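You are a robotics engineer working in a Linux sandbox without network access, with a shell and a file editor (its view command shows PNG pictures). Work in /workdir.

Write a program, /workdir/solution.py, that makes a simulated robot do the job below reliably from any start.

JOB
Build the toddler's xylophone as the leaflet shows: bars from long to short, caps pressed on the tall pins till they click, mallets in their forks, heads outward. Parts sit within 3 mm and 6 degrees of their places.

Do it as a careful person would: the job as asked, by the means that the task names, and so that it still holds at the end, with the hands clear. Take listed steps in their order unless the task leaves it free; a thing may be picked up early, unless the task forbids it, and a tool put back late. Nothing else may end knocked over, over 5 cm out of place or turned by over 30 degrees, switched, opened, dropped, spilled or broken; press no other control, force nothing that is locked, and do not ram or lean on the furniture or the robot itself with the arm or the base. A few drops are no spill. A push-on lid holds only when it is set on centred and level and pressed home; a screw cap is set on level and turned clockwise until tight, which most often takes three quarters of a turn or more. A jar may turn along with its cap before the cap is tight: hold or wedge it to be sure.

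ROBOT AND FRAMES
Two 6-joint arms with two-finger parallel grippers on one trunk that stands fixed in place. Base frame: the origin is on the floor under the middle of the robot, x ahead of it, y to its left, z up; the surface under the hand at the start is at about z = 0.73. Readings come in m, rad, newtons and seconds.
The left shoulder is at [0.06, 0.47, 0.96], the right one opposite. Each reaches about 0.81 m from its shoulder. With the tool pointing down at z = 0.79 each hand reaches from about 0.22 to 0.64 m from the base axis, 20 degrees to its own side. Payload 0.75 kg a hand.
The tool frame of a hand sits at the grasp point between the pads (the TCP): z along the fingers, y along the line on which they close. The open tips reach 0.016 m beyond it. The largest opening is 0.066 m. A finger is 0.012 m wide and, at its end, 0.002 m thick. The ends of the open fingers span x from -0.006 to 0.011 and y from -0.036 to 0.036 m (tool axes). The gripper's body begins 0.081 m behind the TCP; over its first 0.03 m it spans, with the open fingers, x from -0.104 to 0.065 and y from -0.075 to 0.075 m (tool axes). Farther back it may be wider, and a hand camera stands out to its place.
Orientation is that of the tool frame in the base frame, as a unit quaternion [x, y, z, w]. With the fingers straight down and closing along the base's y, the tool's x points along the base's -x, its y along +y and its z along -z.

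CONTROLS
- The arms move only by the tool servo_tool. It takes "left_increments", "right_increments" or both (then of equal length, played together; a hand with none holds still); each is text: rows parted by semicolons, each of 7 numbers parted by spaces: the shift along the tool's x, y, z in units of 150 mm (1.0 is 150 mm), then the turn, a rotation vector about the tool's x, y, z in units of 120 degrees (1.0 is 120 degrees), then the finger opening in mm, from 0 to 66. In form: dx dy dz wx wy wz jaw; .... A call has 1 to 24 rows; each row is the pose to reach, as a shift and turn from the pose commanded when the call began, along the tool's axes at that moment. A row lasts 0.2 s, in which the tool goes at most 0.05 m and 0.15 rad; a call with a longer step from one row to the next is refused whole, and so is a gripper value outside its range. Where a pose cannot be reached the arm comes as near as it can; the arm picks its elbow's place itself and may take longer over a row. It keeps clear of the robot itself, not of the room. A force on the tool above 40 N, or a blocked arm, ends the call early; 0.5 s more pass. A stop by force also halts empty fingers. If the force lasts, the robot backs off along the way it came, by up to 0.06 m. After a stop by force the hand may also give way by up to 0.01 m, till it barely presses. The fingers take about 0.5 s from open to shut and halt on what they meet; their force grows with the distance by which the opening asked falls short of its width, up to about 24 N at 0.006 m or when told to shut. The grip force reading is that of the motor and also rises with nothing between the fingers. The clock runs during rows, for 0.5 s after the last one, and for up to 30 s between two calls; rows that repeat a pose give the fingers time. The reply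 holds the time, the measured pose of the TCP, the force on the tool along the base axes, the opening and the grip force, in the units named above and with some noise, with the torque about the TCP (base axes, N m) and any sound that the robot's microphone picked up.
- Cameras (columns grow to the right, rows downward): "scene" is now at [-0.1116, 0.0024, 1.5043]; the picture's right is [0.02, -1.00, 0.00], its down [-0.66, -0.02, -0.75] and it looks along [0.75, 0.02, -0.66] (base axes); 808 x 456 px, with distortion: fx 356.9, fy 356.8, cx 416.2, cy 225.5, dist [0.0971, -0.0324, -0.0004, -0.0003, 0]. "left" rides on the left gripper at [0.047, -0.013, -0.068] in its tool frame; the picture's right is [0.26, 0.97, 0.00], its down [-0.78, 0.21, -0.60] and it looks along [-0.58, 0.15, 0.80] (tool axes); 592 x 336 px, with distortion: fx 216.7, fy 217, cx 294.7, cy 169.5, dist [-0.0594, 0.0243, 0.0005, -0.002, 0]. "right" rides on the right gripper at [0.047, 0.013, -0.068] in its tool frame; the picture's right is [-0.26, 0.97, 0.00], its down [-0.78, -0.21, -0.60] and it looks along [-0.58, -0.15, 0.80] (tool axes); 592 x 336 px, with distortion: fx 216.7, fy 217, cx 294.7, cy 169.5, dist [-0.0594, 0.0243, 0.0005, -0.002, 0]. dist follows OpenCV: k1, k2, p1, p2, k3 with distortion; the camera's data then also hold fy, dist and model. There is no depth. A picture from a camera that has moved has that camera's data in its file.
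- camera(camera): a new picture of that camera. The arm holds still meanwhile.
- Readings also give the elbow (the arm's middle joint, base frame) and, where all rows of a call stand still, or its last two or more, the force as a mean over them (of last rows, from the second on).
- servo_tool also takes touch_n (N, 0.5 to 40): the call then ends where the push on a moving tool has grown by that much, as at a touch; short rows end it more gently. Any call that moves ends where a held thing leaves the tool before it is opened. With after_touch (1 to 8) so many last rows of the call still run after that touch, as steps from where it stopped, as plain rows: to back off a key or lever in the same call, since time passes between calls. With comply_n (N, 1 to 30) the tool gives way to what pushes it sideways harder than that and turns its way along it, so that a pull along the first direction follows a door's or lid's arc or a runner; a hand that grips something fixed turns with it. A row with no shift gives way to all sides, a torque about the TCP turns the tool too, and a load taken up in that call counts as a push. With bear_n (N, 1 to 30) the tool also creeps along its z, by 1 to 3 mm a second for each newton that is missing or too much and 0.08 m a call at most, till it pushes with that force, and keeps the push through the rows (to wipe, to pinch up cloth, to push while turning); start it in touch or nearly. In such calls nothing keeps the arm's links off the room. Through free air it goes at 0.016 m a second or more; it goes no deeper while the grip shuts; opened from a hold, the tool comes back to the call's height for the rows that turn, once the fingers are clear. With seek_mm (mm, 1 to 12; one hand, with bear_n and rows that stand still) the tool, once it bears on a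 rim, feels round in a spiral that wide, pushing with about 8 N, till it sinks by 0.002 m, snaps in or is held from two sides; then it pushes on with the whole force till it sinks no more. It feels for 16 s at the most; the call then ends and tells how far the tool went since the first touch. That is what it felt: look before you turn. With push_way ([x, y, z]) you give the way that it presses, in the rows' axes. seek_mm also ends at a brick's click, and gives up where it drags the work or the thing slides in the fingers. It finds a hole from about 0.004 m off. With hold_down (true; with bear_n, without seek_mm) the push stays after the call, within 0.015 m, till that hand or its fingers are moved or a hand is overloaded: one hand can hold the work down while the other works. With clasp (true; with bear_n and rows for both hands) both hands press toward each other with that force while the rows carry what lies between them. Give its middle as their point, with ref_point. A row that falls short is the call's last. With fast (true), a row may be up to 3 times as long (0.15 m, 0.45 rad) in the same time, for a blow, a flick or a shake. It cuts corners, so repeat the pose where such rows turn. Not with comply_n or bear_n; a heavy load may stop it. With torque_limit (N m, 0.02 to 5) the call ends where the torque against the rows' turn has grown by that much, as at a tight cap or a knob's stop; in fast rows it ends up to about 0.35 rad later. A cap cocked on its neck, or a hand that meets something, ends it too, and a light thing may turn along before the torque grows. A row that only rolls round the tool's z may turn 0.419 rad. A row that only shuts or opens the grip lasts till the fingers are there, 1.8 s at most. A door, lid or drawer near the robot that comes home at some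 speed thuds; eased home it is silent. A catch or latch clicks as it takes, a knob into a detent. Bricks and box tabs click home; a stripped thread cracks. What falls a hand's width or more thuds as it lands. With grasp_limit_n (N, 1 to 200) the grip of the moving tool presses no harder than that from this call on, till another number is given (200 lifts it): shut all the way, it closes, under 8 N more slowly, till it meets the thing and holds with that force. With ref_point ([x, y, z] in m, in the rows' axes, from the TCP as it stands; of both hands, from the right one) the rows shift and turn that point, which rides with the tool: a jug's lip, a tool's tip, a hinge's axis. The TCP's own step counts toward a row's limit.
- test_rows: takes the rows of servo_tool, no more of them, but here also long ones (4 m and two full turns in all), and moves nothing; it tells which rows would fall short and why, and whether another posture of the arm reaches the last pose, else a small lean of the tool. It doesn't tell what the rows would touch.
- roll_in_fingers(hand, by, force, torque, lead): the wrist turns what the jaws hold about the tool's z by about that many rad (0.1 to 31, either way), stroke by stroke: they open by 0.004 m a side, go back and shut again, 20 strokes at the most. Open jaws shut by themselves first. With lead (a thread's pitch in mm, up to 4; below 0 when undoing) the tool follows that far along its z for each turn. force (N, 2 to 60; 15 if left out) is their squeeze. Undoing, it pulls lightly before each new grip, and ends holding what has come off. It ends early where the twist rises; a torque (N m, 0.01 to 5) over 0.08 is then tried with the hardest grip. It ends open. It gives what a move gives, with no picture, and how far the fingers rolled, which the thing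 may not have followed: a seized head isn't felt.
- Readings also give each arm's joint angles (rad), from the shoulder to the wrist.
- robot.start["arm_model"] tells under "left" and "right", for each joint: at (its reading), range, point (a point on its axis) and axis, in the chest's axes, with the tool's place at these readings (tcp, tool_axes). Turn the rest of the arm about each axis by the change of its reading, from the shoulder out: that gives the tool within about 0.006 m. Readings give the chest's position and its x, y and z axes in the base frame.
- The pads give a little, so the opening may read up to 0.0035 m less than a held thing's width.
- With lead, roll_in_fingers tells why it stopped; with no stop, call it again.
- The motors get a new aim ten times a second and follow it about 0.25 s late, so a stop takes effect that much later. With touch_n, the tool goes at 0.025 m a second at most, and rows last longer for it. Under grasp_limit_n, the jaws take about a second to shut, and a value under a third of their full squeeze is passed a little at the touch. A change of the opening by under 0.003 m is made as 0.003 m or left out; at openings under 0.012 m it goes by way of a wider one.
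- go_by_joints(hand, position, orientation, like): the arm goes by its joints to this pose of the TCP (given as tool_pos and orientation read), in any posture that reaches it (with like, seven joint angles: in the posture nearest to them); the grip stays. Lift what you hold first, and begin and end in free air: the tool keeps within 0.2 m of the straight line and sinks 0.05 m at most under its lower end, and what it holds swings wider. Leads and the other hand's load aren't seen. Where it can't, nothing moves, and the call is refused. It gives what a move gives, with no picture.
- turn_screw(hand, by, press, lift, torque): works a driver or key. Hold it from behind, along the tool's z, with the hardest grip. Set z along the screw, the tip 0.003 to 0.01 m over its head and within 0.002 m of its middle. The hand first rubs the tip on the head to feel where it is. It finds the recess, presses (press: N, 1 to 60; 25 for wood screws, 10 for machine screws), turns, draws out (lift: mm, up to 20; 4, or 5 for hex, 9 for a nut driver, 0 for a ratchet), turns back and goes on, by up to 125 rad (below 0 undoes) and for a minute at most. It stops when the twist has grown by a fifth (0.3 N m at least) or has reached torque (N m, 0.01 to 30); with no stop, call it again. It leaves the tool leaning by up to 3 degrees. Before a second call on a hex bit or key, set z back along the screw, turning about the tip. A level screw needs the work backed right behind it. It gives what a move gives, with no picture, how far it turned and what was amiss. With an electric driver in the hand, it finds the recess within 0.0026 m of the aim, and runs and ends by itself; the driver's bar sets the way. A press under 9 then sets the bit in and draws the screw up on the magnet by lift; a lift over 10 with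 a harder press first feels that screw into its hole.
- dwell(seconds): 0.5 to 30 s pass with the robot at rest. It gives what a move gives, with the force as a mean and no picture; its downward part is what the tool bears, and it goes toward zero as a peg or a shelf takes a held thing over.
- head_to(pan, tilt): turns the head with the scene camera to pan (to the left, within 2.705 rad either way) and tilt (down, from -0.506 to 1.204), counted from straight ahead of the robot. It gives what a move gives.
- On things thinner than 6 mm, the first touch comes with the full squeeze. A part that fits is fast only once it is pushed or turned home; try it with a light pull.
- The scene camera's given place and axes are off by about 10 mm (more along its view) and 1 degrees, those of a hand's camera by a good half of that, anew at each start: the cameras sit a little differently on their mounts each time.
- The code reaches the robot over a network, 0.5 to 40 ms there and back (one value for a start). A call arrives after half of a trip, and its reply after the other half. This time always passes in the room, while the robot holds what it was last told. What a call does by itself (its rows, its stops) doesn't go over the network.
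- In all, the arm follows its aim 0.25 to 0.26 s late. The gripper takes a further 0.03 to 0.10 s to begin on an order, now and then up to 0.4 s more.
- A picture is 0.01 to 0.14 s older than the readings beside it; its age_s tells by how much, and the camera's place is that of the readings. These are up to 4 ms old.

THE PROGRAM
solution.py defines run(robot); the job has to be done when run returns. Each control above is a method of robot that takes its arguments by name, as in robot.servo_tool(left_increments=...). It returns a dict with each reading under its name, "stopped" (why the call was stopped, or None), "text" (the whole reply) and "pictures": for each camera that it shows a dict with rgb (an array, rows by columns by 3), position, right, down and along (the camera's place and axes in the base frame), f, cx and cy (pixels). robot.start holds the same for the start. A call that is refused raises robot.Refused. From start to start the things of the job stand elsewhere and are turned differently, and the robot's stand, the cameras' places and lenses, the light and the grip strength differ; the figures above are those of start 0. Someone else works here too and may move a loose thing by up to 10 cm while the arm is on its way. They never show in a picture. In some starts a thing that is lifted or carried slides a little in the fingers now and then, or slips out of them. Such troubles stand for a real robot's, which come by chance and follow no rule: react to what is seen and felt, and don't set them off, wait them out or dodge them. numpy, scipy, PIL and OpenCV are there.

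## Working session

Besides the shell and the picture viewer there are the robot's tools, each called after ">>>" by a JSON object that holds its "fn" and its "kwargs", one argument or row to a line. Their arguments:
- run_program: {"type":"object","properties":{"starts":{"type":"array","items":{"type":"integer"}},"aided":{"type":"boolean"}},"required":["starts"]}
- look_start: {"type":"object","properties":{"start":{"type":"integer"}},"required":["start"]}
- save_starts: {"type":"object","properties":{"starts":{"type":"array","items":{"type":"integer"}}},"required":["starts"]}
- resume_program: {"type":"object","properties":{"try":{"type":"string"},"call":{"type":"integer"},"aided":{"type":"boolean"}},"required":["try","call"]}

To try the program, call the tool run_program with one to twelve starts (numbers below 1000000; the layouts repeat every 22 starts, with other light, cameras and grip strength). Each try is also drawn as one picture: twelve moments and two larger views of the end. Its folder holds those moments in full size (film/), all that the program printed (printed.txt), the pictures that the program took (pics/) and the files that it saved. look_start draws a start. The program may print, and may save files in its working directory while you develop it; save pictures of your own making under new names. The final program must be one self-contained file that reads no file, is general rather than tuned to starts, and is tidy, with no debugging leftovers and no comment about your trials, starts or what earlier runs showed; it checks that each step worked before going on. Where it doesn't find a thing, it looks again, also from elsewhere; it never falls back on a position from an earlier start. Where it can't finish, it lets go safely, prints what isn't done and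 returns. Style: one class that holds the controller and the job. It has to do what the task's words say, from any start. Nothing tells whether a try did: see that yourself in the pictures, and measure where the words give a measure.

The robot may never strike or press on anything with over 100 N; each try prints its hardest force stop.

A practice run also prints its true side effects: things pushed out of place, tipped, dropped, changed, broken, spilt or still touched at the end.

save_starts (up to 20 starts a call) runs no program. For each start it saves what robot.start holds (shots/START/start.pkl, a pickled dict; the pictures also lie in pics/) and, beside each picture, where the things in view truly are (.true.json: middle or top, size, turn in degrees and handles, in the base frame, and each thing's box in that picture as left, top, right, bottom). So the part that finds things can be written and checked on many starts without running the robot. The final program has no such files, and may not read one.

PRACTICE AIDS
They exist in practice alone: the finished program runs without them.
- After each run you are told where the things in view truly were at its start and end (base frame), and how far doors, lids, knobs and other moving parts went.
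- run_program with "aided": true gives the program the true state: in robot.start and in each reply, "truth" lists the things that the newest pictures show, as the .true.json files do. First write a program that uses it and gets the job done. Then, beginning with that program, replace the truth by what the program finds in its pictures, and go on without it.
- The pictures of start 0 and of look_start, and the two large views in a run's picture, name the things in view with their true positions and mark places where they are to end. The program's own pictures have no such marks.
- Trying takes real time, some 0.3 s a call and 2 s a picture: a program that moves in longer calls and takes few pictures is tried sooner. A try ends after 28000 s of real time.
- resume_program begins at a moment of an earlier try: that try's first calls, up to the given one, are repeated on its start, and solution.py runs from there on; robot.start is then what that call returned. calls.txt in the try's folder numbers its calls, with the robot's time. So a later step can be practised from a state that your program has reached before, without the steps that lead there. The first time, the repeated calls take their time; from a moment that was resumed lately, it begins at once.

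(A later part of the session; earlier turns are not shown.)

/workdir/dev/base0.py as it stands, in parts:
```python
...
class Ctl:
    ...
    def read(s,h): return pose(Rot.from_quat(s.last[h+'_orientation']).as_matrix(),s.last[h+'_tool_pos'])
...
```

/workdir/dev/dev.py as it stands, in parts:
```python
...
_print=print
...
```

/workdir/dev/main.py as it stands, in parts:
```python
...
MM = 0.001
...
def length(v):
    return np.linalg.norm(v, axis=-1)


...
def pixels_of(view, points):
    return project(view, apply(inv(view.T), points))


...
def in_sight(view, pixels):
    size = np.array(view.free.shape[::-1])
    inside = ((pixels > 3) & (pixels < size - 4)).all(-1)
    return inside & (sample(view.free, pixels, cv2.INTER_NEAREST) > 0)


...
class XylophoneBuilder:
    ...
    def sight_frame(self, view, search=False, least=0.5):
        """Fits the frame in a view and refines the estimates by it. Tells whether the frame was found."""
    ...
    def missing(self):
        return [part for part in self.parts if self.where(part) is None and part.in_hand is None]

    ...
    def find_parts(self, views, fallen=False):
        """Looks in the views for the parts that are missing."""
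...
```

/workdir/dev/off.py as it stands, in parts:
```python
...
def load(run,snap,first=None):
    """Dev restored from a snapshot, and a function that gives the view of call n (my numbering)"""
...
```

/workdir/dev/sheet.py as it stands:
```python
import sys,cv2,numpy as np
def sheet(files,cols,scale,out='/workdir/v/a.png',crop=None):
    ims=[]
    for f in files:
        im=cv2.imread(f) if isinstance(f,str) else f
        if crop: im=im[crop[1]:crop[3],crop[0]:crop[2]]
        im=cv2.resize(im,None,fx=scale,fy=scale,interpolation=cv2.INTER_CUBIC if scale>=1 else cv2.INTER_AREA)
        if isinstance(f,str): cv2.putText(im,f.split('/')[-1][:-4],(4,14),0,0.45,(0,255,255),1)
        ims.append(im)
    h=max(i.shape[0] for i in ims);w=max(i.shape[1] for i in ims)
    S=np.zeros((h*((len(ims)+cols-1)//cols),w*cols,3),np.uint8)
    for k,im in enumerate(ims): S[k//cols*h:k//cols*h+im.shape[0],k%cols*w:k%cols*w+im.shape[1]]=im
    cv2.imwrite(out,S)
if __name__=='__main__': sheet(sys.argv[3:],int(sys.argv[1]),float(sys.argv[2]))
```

View /workdir/v/a.png

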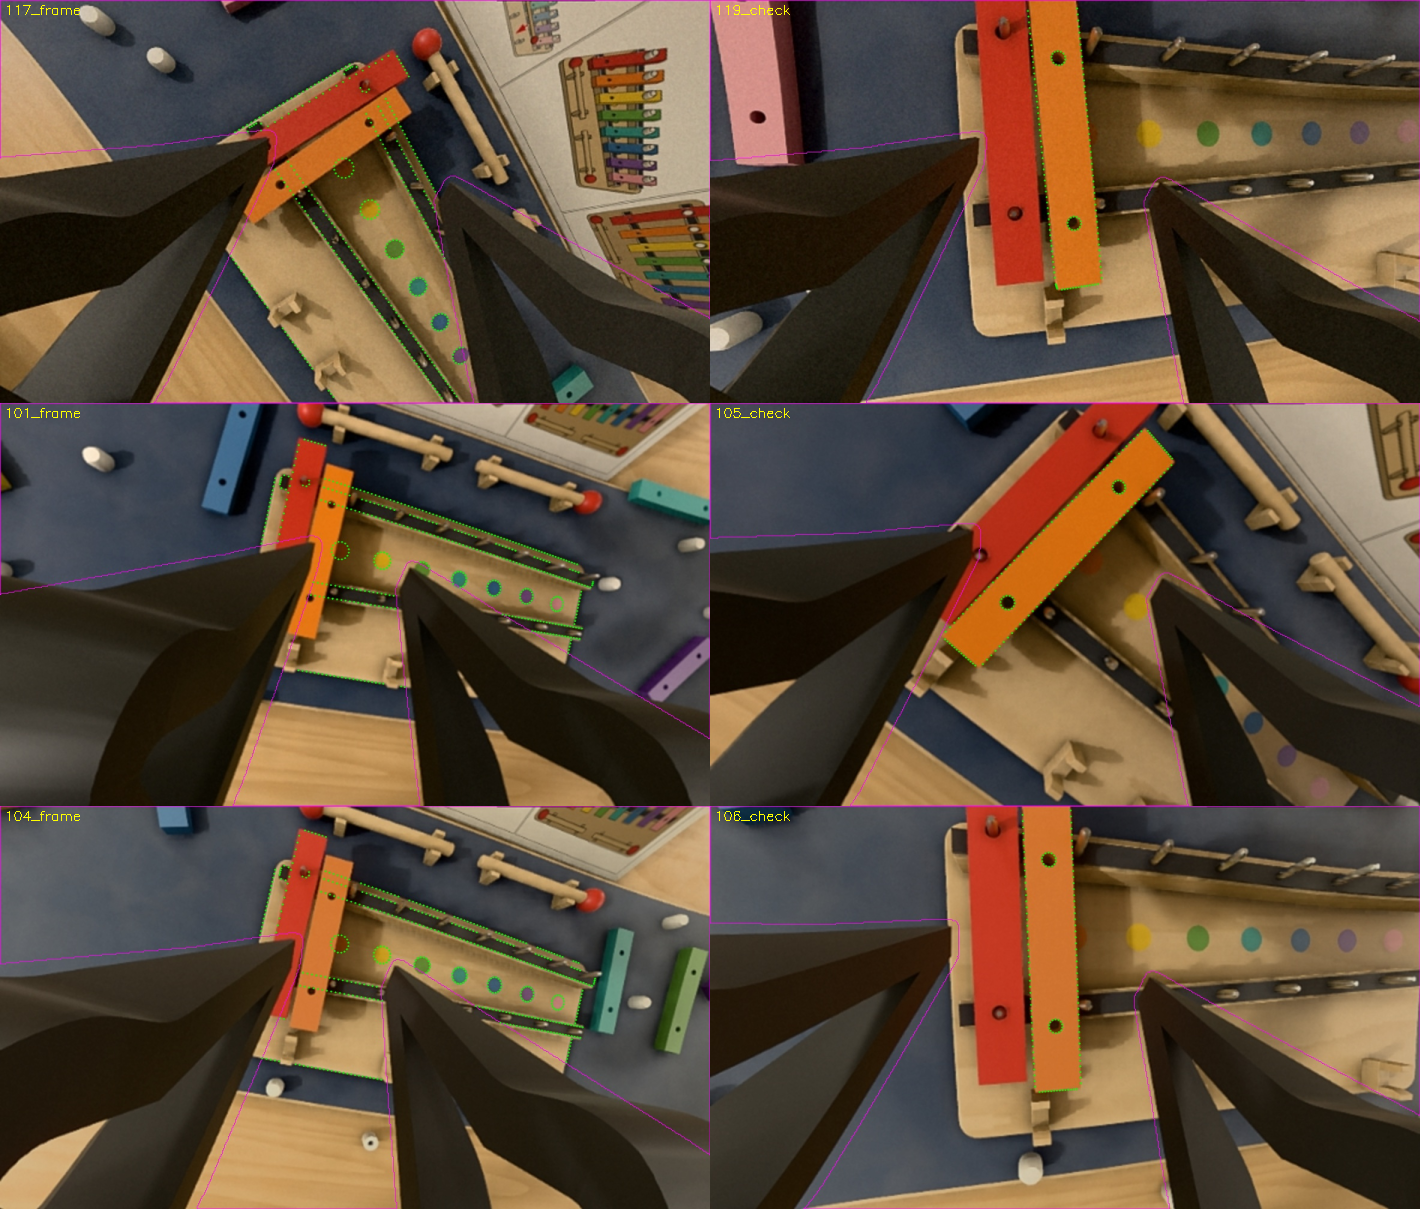

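```bash
cd /workdir; cat > dev/ev.sh <<'EOF'
#!/bin/bash
# ev.sh run start from to [n]
awk -v b=$3 -v c=$4 '$1>=b && $1<=c' runs/$1_start$2/o.txt | grep "SETBACK\|FAILED\|EXC\|pop\|SHOVE\|DIG\|DUG\|found\|DONE" | sed 's/a move was cut short: stopped in row//; s/  */ /g' | cut -c1-${6:-125} | awk '{k=$0; sub(/^[0-9]+ [0-9]+ /,"",k); if(k!=p)print; p=k}' | head -${5:-30}
EOF
chmod +x dev/ev.sh; for s in 56 57 63; do echo == $s; dev/ev.sh 025 $s 40 9999 400 | grep -v DONE | head -42; done
```

```text
== 56
110 179 SETBACK DROP yellow bar row 10 of 14 at [ 22.1 67.9 105.2]
115 184 found yellow bar [557.6 182.9 6.3 -0.1 0.1 6.3] 0.94 114
154 246 SETBACK DROP green bar row 20 of 24 at [ 23.6 -209.6 128.5]
159 252 found green bar [ 595.1 -289.1 13.8 11.2 -2.4 34.4] 1.00 131
315 526 SETBACK DROP pink bar row 18 of 24 at [ -73.2 -113.8 185.4]
320 532 found pink bar [396.8 -88.8 5.7 0. 0. 91.2] 1.00 94
447 731 SETBACK DROP cap row 11 of 24 at [-79.6 75.8 100.9]
452 738 found cap [419.1 28.9 8. -69.4 69.2 69.4] 0.86 50
454 740 SETBACK the cap isn't as it was
514 841 SETBACK the cap isn't as it was
520 851 found cap [ 679.3 -289.3 7. 0. -0. -0. ] 1.00 58
664 1076 SETBACK DROP cap row 12 of 24 at [-25.5 266.9 64.9]
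669 1083 found cap [495.6 236.8 7. -0. 0. -0. ] 1.00 58
705 1143 SETBACK DROP cap row 8 of 11 at [ 66.8 -153.1 79.3]
710 1148 found cap [ 598.2 -245.3 7. -0. -0. -0. ] 1.00 58
769 1251 SETBACK DROP mallet row 2 of 10 at [ 78.2 156.4 106.3]
776 1261 found mallet [677.8 131.6 15. 0.1 -0.1 90.4] 0.93 153
811 1324 SETBACK DROP mallet row 4 of 10 at [ -24.7 -161.2 114.7]
817 1334 found mallet [ 618.8 -208.6 14.3 0. 0. -89.7] 0.97 61
819 1336 SETBACK no hand can take the mallet there
852 1410 FAILED the right mallet
861 1427 SETBACK no hand can take the mallet there
896 1500 FAILED the right mallet
908 1522 SETBACK no hand can take the mallet there
941 1586 FAILED the right mallet
== 57
190 328 SETBACK DROP green bar row 18 of 24 at [-102.5 3. 121.7]
265 448 found green bar [355.5 2.9 1.9 -8. -9. 72.8] 0.58 53
268 458 SETBACK the green bar isn't as it was
348 603 SETBACK the green bar can't be found
499 865 found green bar [352.3 1.8 -3.2 0. 0. 74. ] 0.56 58
506 876 SETBACK the green bar isn't as it was
582 997 SETBACK the green bar can't be found
629 1082 found green bar [380.2 26.1 -1.2 -0. 0.1 75.1] 0.63 56
738 1266 SHOVE purple bar right [ 587.2 -512.4 -3.5 -0. 0.2 0.2] [ 537.6 -497.4 14.5] az 90 tilt 25 xz 0.42 way [ 0.1 -30. -0
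751 1296 found purple bar [ 588.3 -533.4 -2.7 0.1 0. 179.7] 0.97 126
822 1415 found cap [395.1 -12.6 7. 0. 0. 0. ] 1.00 42
822 1415 SETBACK the cap isn't as it was
878 1497 SETBACK DROP cap row 7 of 20 at [ -58.3 -153.1 82.8]
885 1507 found cap [ 422.6 -243.4 7. 0.1 0. 0. ] 1.00 58
911 1551 SETBACK the cap isn't as it was
914 1554 found cap [334.9 46.6 -2. -0. 0. -0. ] 0.93 54
981 1664 SETBACK DROP cap row 4 of 10 at [ 39.2 -147.6 88. ]
987 1674 found cap [ 499.4 -277.5 7. 0. 0. -0. ] 1.00 58
1021 1730 SETBACK DROP cap row 6 of 10 at [ 69.9 116.2 90.3]
1064 1792 DIG False [579.5 80.7 90.3]
1085 1834 found cap [559.5 82.4 22.2 87.1 55.5 -87.3] 0.86 50
1103 1866 SETBACK the cap isn't as it was
1177 1992 DUG [ 497.9 259.6 8. 110.4 29.6 -110.4]
1222 2068 SETBACK DROP cap row 12 of 24 at [ -59. -246.6 96.1]
1229 2076 found cap [ 468.9 -275.7 7. -0. 179.9 -0. ] 0.86 50
1231 2079 found cap [ 494. -354.7 7. 0. -180. 0. ] 1.00 58
1231 2079 SETBACK the cap isn't as it was
1305 2209 SETBACK DROP cap row 6 of 10 at [ 69.4 155.6 96.6]
1310 2214 found cap [615.3 199.4 7. 0. -0. -0. ] 1.00 58
1383 2329 SETBACK DROP mallet row 2 of 11 at [100.3 150.9 102.1]
1388 2338 found mallet [668.9 136.9 14.6 -0. 0. 90. ] 0.88 137
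1424 2403 SETBACK DROP mallet row 4 of 10 at [ -28.3 -164.1 115. ]
1430 2413 found mallet [ 629.6 -197.9 13.3 -2.2 -2.2 -89.4] 0.93 126
== 63
119 204 SETBACK DROP yellow bar row 12 of 24 at [-12.5 216.5 93.7]
126 213 found yellow bar [472.8 253.6 9.4 -0.2 0.1 93.4] 0.84 102
135 226 SETBACK the yellow bar isn't as it was
141 237 found yellow bar [472.8 254.9 12.8 -5.5 3.6 93.3] 0.99 155
254 427 SETBACK DROP blue bar row 18 of 24 at [-62.8 -62.1 96.7]
272 450 found blue bar [316.2 -33.7 0.4 44.6 98.9 97.8] 0.98 143
275 457 SETBACK the blue bar isn't as it was
287 473 found blue bar [317.5 -32.8 1.3 44.3 97.9 98.6] 1.00 146
289 477 SETBACK the blue bar isn't as it was
301 492 found blue bar [318. -33.4 2.4 44.4 97.8 99.3] 0.99 145
303 497 SETBACK the blue bar isn't as it was
315 513 found blue bar [317.3 -32.7 2.5 44.5 97.8 99.5] 0.99 144
317 517 SETBACK the blue bar isn't as it was
329 533 found blue bar [317.3 -33.1 2.4 44.8 98. 99.6] 0.97 139
331 537 SETBACK the blue bar isn't as it was
343 552 found blue bar [317.8 -33. 2.3 44.5 97.8 99.4] 0.99 145
345 556 SETBACK the blue bar isn't as it was
362 581 found blue bar [316.4 -34.9 -8.2 -0.1 0.1 131.1] 0.58 70
365 591 SETBACK the blue bar isn't as it was
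378 611 found blue bar [317.2 -32.4 2.2 44.4 97.8 99.3] 0.97 142
380 614 SETBACK the blue bar isn't as it was
392 631 found blue bar [317.2 -33.1 2.5 44.7 97.9 99.6] 0.96 139
394 635 SETBACK the blue bar isn't as it was
443 720 found blue bar [315.8 -33.6 1.3 45.4 100.1 97. ] 0.95 118
446 727 SETBACK the blue bar isn't as it was
458 743 found blue bar [316.8 -33.2 2.6 44.6 97.8 99.7] 0.97 140
460 747 SETBACK the blue bar isn't as it was
472 763 found blue bar [316.8 -32.7 2.5 44.3 97.7 99.3] 1.00 146
474 767 SETBACK the blue bar isn't as it was
486 783 found blue bar [317.3 -32.3 -5.8 0. -0. 131.7] 0.61 69
488 790 SETBACK the blue bar isn't as it was
489 791 FAILED the blue bar
501 812 SETBACK DROP purple bar row 17 of 24 at [ 34.6 -207.6 80.1]
506 818 found purple bar [ 536.3 -228.3 3.3 -0.2 0.3 129.6] 0.91 95
512 827 found purple bar [ 528.9 -276.6 5.1 0.1 -0.1 129.4] 0.97 89
512 827 SETBACK the purple bar isn't as it was
549 888 SETBACK the pink bar doesn't get down to the table
559 908 found pink bar [279.7 54. -3.2 -0.1 -0. 119.9] 1.00 111
559 908 SETBACK the pink bar isn't as it was
570 924 SETBACK DROP pink bar row 9 of 24 at [-153.6 -23.6 87.3]
575 931 found pink bar [348.3 24.6 3.3 -9.4 -3.4 140.1] 0.95 131
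604 979 found blue bar [314.7 -37.1 1.6 42.8 101.9 99.3] 0.98 115
```

```bash
cd /workdir; for s in 60 61 65; do echo == $s; dev/ev.sh 025 $s 40 9999 900 100| grep -v DONE | awk '{k=$3 $4 $5 $6 $7; if($3=="found")k=$3 $4; c[k]++; if(c[k]<=4 || /DROP|DIG|DUG|FAILED/)print}' | head -50; done
```

```text
== 60
120 205 SETBACK DROP yellow bar row 12 of 16 at [ 33.6 66.1 105.9]
129 215 found yellow bar [577. 136.9 49.2 -0.4 -0.8 37.8] 0.95 110
213 364 SETBACK DROP teal bar row 14 of 24 at [ 13.4 -225.5 115. ]
218 371 found teal bar [ 526.3 -202.4 6.4 0. 0. 7.4] 1.00 74
311 528 SETBACK DROP purple bar row 11 of 14 at [ 41.7 -109.3 77. ]
316 533 found purple bar [ 557.3 -205. 6.2 0.1 -0. 173.4] 0.96 92
440 740 SETBACK the cap isn't as it was
487 816 SETBACK DROP cap row 7 of 16 at [-16.8 145.2 99.2]
496 825 found cap [434.4 256.2 7. 0. 0. -0. ] 1.00 58
612 1035 SETBACK DROP cap row 16 of 21 at [ 50.1 -118.2 130.4]
617 1040 found cap [ 539.7 -133.6 51.9 -0. 180. 0. ] 0.95 35
675 1140 SETBACK DROP cap row 3 of 8 at [ 84.7 179. 92.9]
682 1147 found cap [669.6 299.2 7. -0. -0. -0. ] 1.00 58
763 1285 SETBACK DROP mallet row 6 of 11 at [-79.2 169. 116.9]
881 1491 SETBACK the right mallet can't be found
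951 1607 found mallet [495. 171.3 29.4 0. -0. 93.1] 0.74 31
953 1614 SETBACK the mallet isn't as it was
1032 1749 SETBACK the right mallet can't be found
1813 3073 FAILED the right mallet
1851 3134 SETBACK the right mallet can't be found
2791 4721 FAILED the right mallet
2828 4779 SETBACK the right mallet can't be found
3659 6186 found mallet [500.4 156.1 61.1 4.3 -3.6 99.7] 0.89 126
== 61
150 261 SETBACK DROP green bar row 8 of 15 at [-159.5 -34.1 79. ]
155 269 found green bar [377.7 -87.5 5.2 -12.7 -8.1 116.9] 0.96 126
191 330 SETBACK DROP teal bar row 6 of 10 at [ 36. -21.4 103.2]
196 335 found teal bar [584.4 -89.4 38.6 0.9 -0. 15.8] 0.97 131
406 681 SETBACK DROP cap row 6 of 12 at [ 42.9 -78. 122.9]
451 764 found cap [834.6 -5.3 -1. -60.1 74.7 60.1] 0.88 22
453 770 SETBACK the cap isn't as it was
492 839 found cap [ 498.8 -198.4 22.2 -74.3 -65.9 -74.3] 0.93 37
492 839 DIG [ 498.8 -198.4 22.2 -74.3 -65.9 -74.3] [834.6 -5.3 -1. ]
532 911 SHOVE cap right [ 499.3 -198. 22.2 -74.5 -65.6 -74.7] [ 493.5 -173.1 32.7] az -45 tilt 45 xz
534 917 found cap [ 498.4 -198.4 22.2 73.5 66.5 -73.5] 0.94 30
534 917 SETBACK the cap isn't as it was
540 931 SHOVE cap right [ 498.9 -197.9 22.2 -62.8 73.1 62.9] [ 490.5 -178.1 32.7] az -15 tilt 45 xz 
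542 933 SETBACK the cap isn't as it was
544 935 found cap [ 500. -197.9 22.2 -81. -60.8 -81.1] 0.88 29
546 938 SHOVE cap right [ 498.8 -197.6 22.2 -74.2 -65.7 -74.5] [ 499.8 -168.2 35.9] az -75 tilt 25 x
615 1051 DUG [277.7 56.3 -2. -0. 0. 120. ]
730 1248 SETBACK DROP cap row 8 of 11 at [ 74. 110.7 73.8]
779 1334 DIG False [589.6 69.3 73.8]
884 1514 DUG [ 499.2 260.1 8. 110.4 29.6 -110.4]
942 1611 SETBACK DROP cap row 12 of 24 at [-127.9 -24.3 87.4]
995 1705 SETBACK DROP cap row 6 of 13 at [-150.1 142.1 52.1]
1043 1789 SETBACK DROP cap row 21 of 24 at [ 54.2 -204.6 78.2]
1105 1891 SETBACK DROP mallet row 5 of 10 at [-76.4 172.9 118. ]
1229 2094 SETBACK the right mallet can't be found
1959 3341 found mallet [492.7 116.4 29.1 0. -0. 92.3] 0.76 31
1961 3344 SETBACK the mallet isn't as it was
2035 3465 SETBACK the right mallet can't be found
2165 3683 FAILED the right mallet
2204 3751 SETBACK the right mallet can't be found
2533 4304 found mallet [493.7 115.1 27.1 0. -0. 92.9] 0.75 30
2535 4307 SETBACK the mallet isn't as it was
2614 4447 SETBACK the right mallet can't be found
3123 5276 FAILED the right mallet
3614 6090 found mallet [494.4 114.8 27.1 0. -0. 92.5] 0.80 35
3616 6094 SETBACK the mallet isn't as it was
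3929 6623 found mallet [492.9 115.2 28.7 0. -0. 92.5] 0.79 30
3931 6626 SETBACK the mallet isn't as it was
4064 6823 FAILED the right mallet
== 65
66 124 SETBACK 5 (left hand): the held thing left the tool; the commanded pose is now the measured o
74 142 found red bar [ 281.1 -118.8 -3.2 -0.1 -0.1 89.5] 0.99 159
99 183 SHOVE orange bar left [717.6 315.5 4.3 17.6 15.7 96.7] [723.3 380.1 22.2] az 15 tilt 35 xz 0.
101 187 SETBACK the orange bar isn't as it was
106 193 found orange bar [717.9 315.8 4.1 17.5 15.7 96.5] 0.92 121
108 195 SHOVE orange bar left [718. 315.5 4.4 17.5 15.8 96.6] [728.7 356.9 22. ] az -30 tilt 35 xz 0
122 228 found orange bar [670.8 313.3 7.4 0. -0. 85.5] 1.00 123
130 241 SETBACK the fingers don't get down round the orange bar
217 394 SHOVE orange bar left [671.4 312.7 6.9 -0.5 -0.8 85.4] [659.1 268.7 25.3] az 15 tilt 35 xz 0
232 424 found orange bar [682.2 310.4 6. -0. -0.1 93.1] 0.87 137
296 526 SETBACK DROP green bar row 16 of 24 at [ -64.5 -130.9 115.6]
301 533 found green bar [ 491.2 -185.2 19.9 -0. 0. 93.7] 1.00 61
351 612 found blue bar [418. 350. 4.9 -0. -0. 146.3] 0.95 78
351 612 SETBACK the blue bar isn't as it was
405 702 SETBACK DROP purple bar row 8 of 24 at [ 3.6 -385.5 70.7]
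413 717 found purple bar [ 508.1 -444.4 5.8 -0. -0. 105.4] 1.00 105
437 753 found pink bar [593.5 239.2 5.6 0. -0.1 167.9] 1.00 134
437 753 SETBACK the pink bar isn't as it was
465 799 SETBACK DROP pink bar row 10 of 24 at [-106.7 -55. 93.8]
470 806 found pink bar [368.2 -52.2 3.6 -4.6 -9.2 46.7] 0.99 137
549 935 SETBACK DROP cap row 7 of 11 at [ 61.4 -22.9 97.1]
601 1031 DIG False [573.9 -52.2 97.1]
655 1126 found cap [ 558.2 -97.6 22.2 104.2 37.7 -104.2] 0.95 55
674 1156 SETBACK the cap isn't as it was
676 1160 SETBACK no hand can take the cap there
682 1166 SETBACK the cap isn't as it was
686 1174 SETBACK no hand can take the cap there
752 1279 DUG [557.2 -97.2 22.2 -96.3 45.7 97.6]
808 1377 SETBACK DROP cap row 8 of 24 at [-57.5 228.4 73. ]
815 1385 found cap [436.7 173.8 7. 0. 180. 0.1] 1.00 58
918 1561 SETBACK DROP cap row 17 of 24 at [ -27. -243.2 67.3]
923 1568 found cap [ 484.2 -277. 7. -0. 0. 0. ] 1.00 58
972 1657 SETBACK DROP cap row 18 of 24 at [-28.6 118.5 103. ]
991 1687 found cap [476.3 44.3 21.2 -0. 180. -0. ] 0.88 38
991 1687 DIG [476.3 44.3 21.2 -0. 180. -0. ] [481.1 87.2 103. ]
993 1690 SETBACK the cap isn't as it was
1034 1754 SETBACK the cap can't be found
1053 1782 SETBACK the cap isn't as it was
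1110 1870 SETBACK the cap can't be found
1172 1970 SETBACK the cap can't be found
1239 2096 SETBACK the cap can't be found
1284 2172 DUG False
1301 2195 DIG [ 476.9 44. 21.2 0. -180. 0. ] [476.9 43.7 21.2]
1482 2512 DUG [ 767.6 -231.3 -1. -0.7 89.9 0.7]
1767 3019 SETBACK the red bar's cap can't be found
1820 3111 FAILED the red bar's cap
1854 3184 SETBACK the pink bar's cap can't be found
2359 4065 FAILED the pink bar's cap
2444 4213 SETBACK the red bar's cap can't be found
2918 5047 SETBACK the red bar's cap can't be found
```

```bash
cd /workdir; P(){ ls runs/025_start$1/d/* | awk -F/ -v a=$2 '{split($NF,x,"_"); if(x[1]+0>=a) print x[1]+0, $0}' | sort -n | head -1 | cut -d' ' -f2; }; python3 dev/sheet.py 3 0.5 $(P 56 819) $(P 57 195) $(P 57 267) $(P 63 274) $(P 63 272) $(P 60 768) $(P 60 953) $(P 61 1110) $(P 61 1961) $(P 65 676) $(P 65 993) $(P 64 780)
```

```text
(no output)
```

View /workdir/v/a.png

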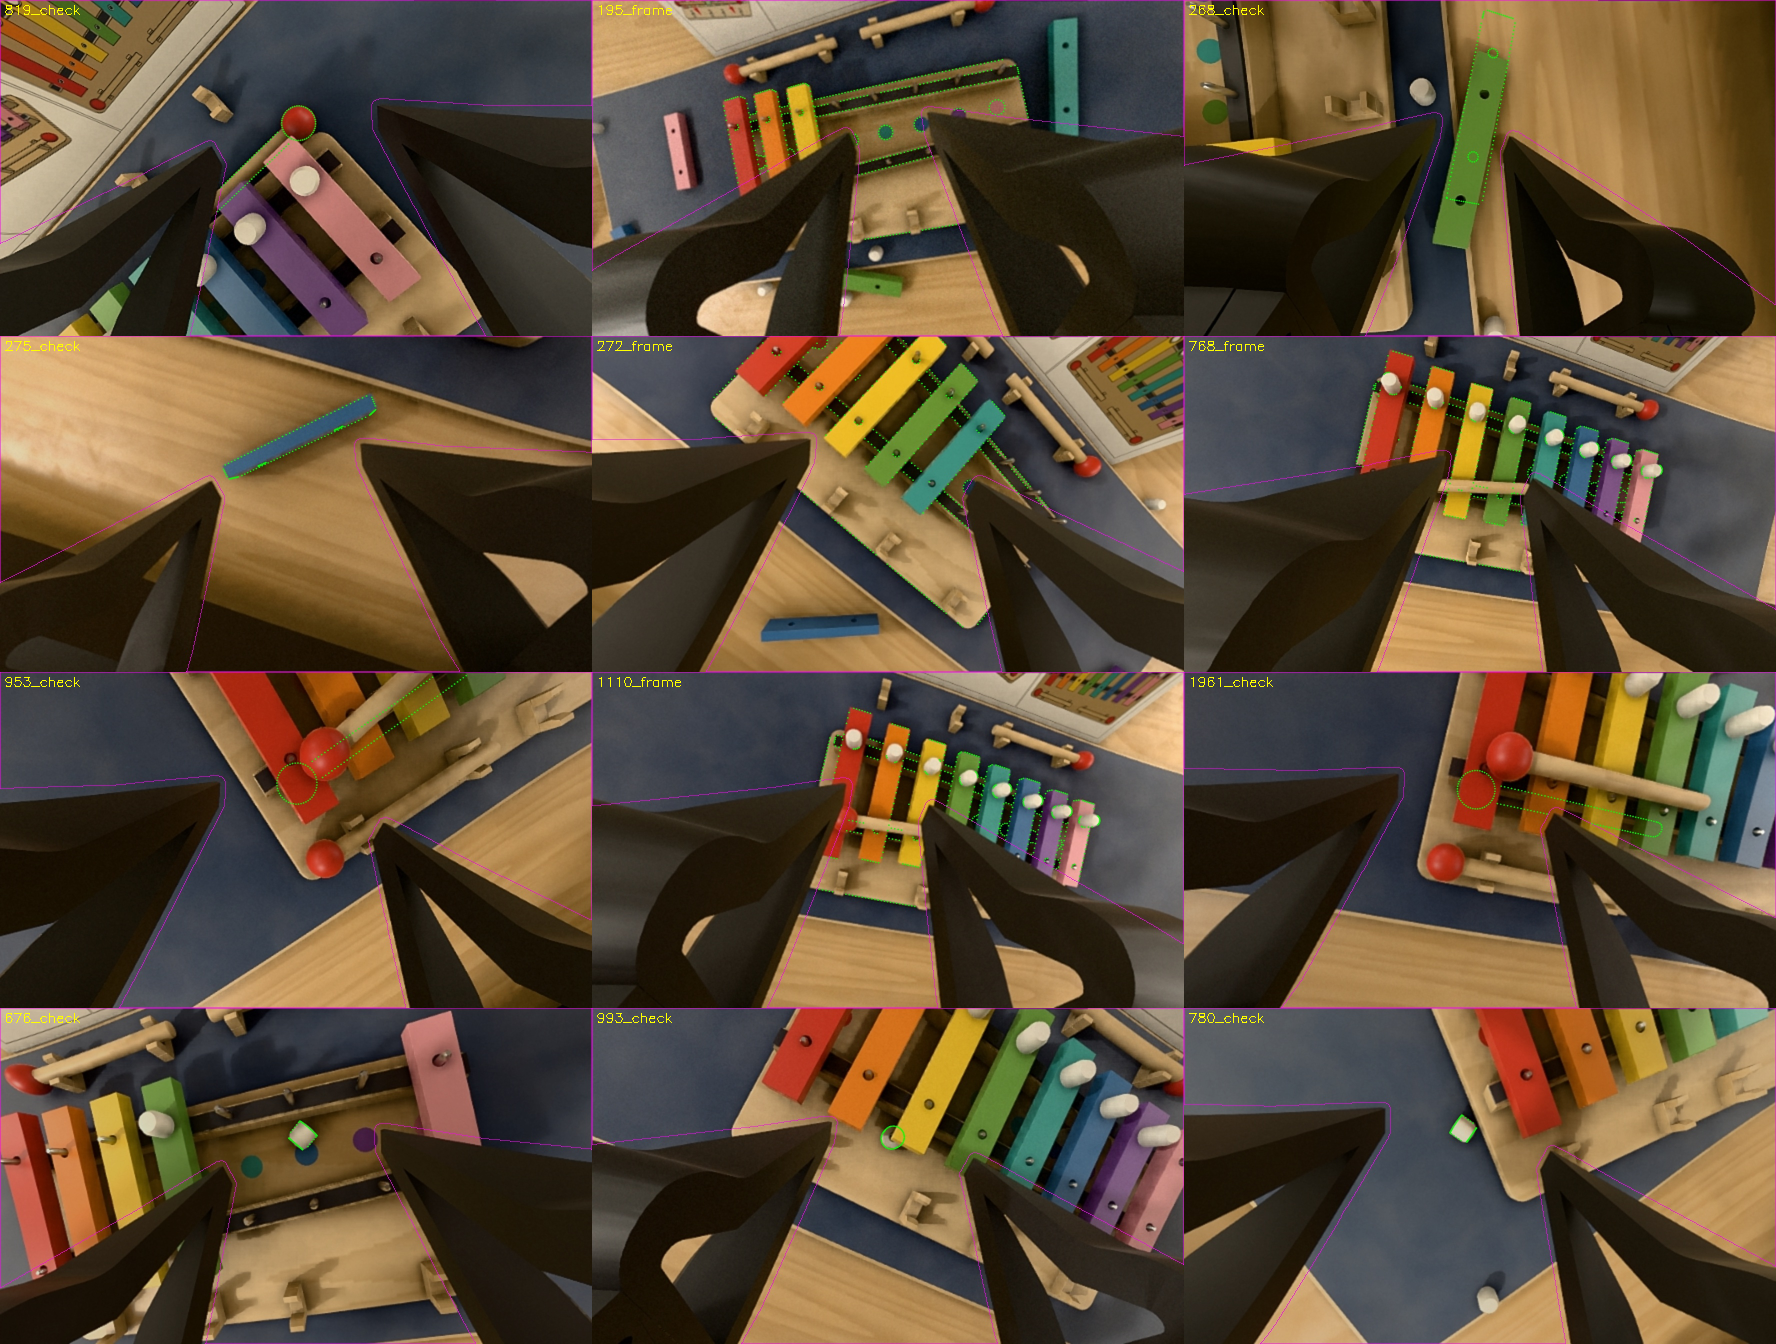

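```bash
cd /workdir; cat > dev/t42.py <<'EOF'
exec(open('/workdir/dev/off.py').read())
from multiprocessing import Pool
CASES={'g57':('025_start57',190,620,'green bar',(361,-22,2)),'b63':('025_start63',254,488,'blue bar',(317,-33,2.5)),'m60':('025_start60',763,1000,'mallet',(500,156,58)),
 'm61':('025_start61',1105,1400,'mallet',(512,104,55)),'m54':('024_start54',619,749,'mallet',(520,49,53)),'m56':('025_start56',811,900,'mallet',(618,-208,13)),
 'c65':('025_start65',972,1239,'cap',(476,44,21)),'c61':('025_start61',406,492,'cap',(499,-198,22)),'m57':('025_start57',1424,1432,'mallet',(629,-198,13))}
def prep(key):
    run,a,b,name,at=CASES[key]; run='/workdir/runs/'+run
    snap=min(glob.glob(run+'/s/setback*'),key=lambda f:abs(int(f.split('_')[-1][:-4])-a)); s,view=load(run,snap)
    s.note=lambda *a:None
    return s,view,[n for n in s.cams if a<n<=b],name,np.array(at)*MM
def job(key):
    s,view,ns,name,at=prep(key); out=[]; t=time.time(); seen=0
    for n in ns[:int(os.environ.get('N',24))]:
        v=view(n); s.correction[v.hand]=np.eye(4); v=view(n); s.sight_frame(v,least=.7); miss=s.missing()
        px=pixels_of(v,at[None]); vis=in_sight(v,px)[0] and length(at-v.T[:3,3])<.33; seen+=vis
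        s.find_parts([v],fallen=True)
        for p in miss:
            if p.T is not None: out.append((n,(p.T[:3,3]-at)*1000))
            p.T=None
        if vis and not(out and out[-1][0]==n): out.append((n,None))
    good=[n for n,d in out if d is not None and length(d)<8]
    return '%s: %d visible, %d good, %.1f s/view; missed %s; wrong %s'%(key,seen,len(good),(time.time()-t)/len(ns[:24]),[n for n,d in out if d is None],[(n,d.round().tolist()) for n,d in out if d is not None and length(d)>=8])
if __name__=='__main__':
    with Pool(2) as P:
        for r in P.imap(job,sys.argv[1:] or list(CASES)): _print(r,flush=True)
EOF
time OMP_NUM_THREADS=1 timeout 560 python3 dev/t42.py
```

```text
g57: 9 visible, 0 good, 0.4 s/view; missed [195, 197, 200, 203, 205, 208, 210, 227, 246]; wrong []
b63: 20 visible, 4 good, 0.5 s/view; missed [261, 264, 267, 269, 275, 279, 282, 285, 289, 293, 296, 299, 303, 307, 310, 313]; wrong []
m60: 5 visible, 0 good, 0.2 s/view; missed [770, 774, 778, 782, 788]; wrong [(831, [-157.0, -217.0, -56.0]), (834, [-157.0, -217.0, -55.0])]
m61: 7 visible, 0 good, 0.3 s/view; missed [1110, 1112, 1114, 1116, 1128, 1130, 1174]; wrong [(1165, [-202.0, -224.0, -51.0]), (1168, [-201.0, -224.0, -51.0])]
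m54: 24 visible, 6 good, 0.6 s/view; missed [624, 626, 628, 632, 634, 636, 638, 640, 642, 644, 652, 654, 658, 660, 662, 666, 668, 670]; wrong []
m56: 23 visible, 17 good, 0.4 s/view; missed [819, 827, 839, 849, 867, 877]; wrong []
c65: 16 visible, 1 good, 0.9 s/view; missed [977, 979, 981, 983, 985, 988, 993, 995, 997, 999, 1002, 1004, 1007, 1009, 1024]; wrong []
c61: 7 visible, 0 good, 0.9 s/view; missed [415, 418, 420, 422, 443, 465]; wrong [(451, [336.0, 193.0, -23.0])]
m57: 1 visible, 1 good, 0.2 s/view; missed []; wrong []
real	0m52.310s
user	1m36.579s
sys	0m5.063s
```

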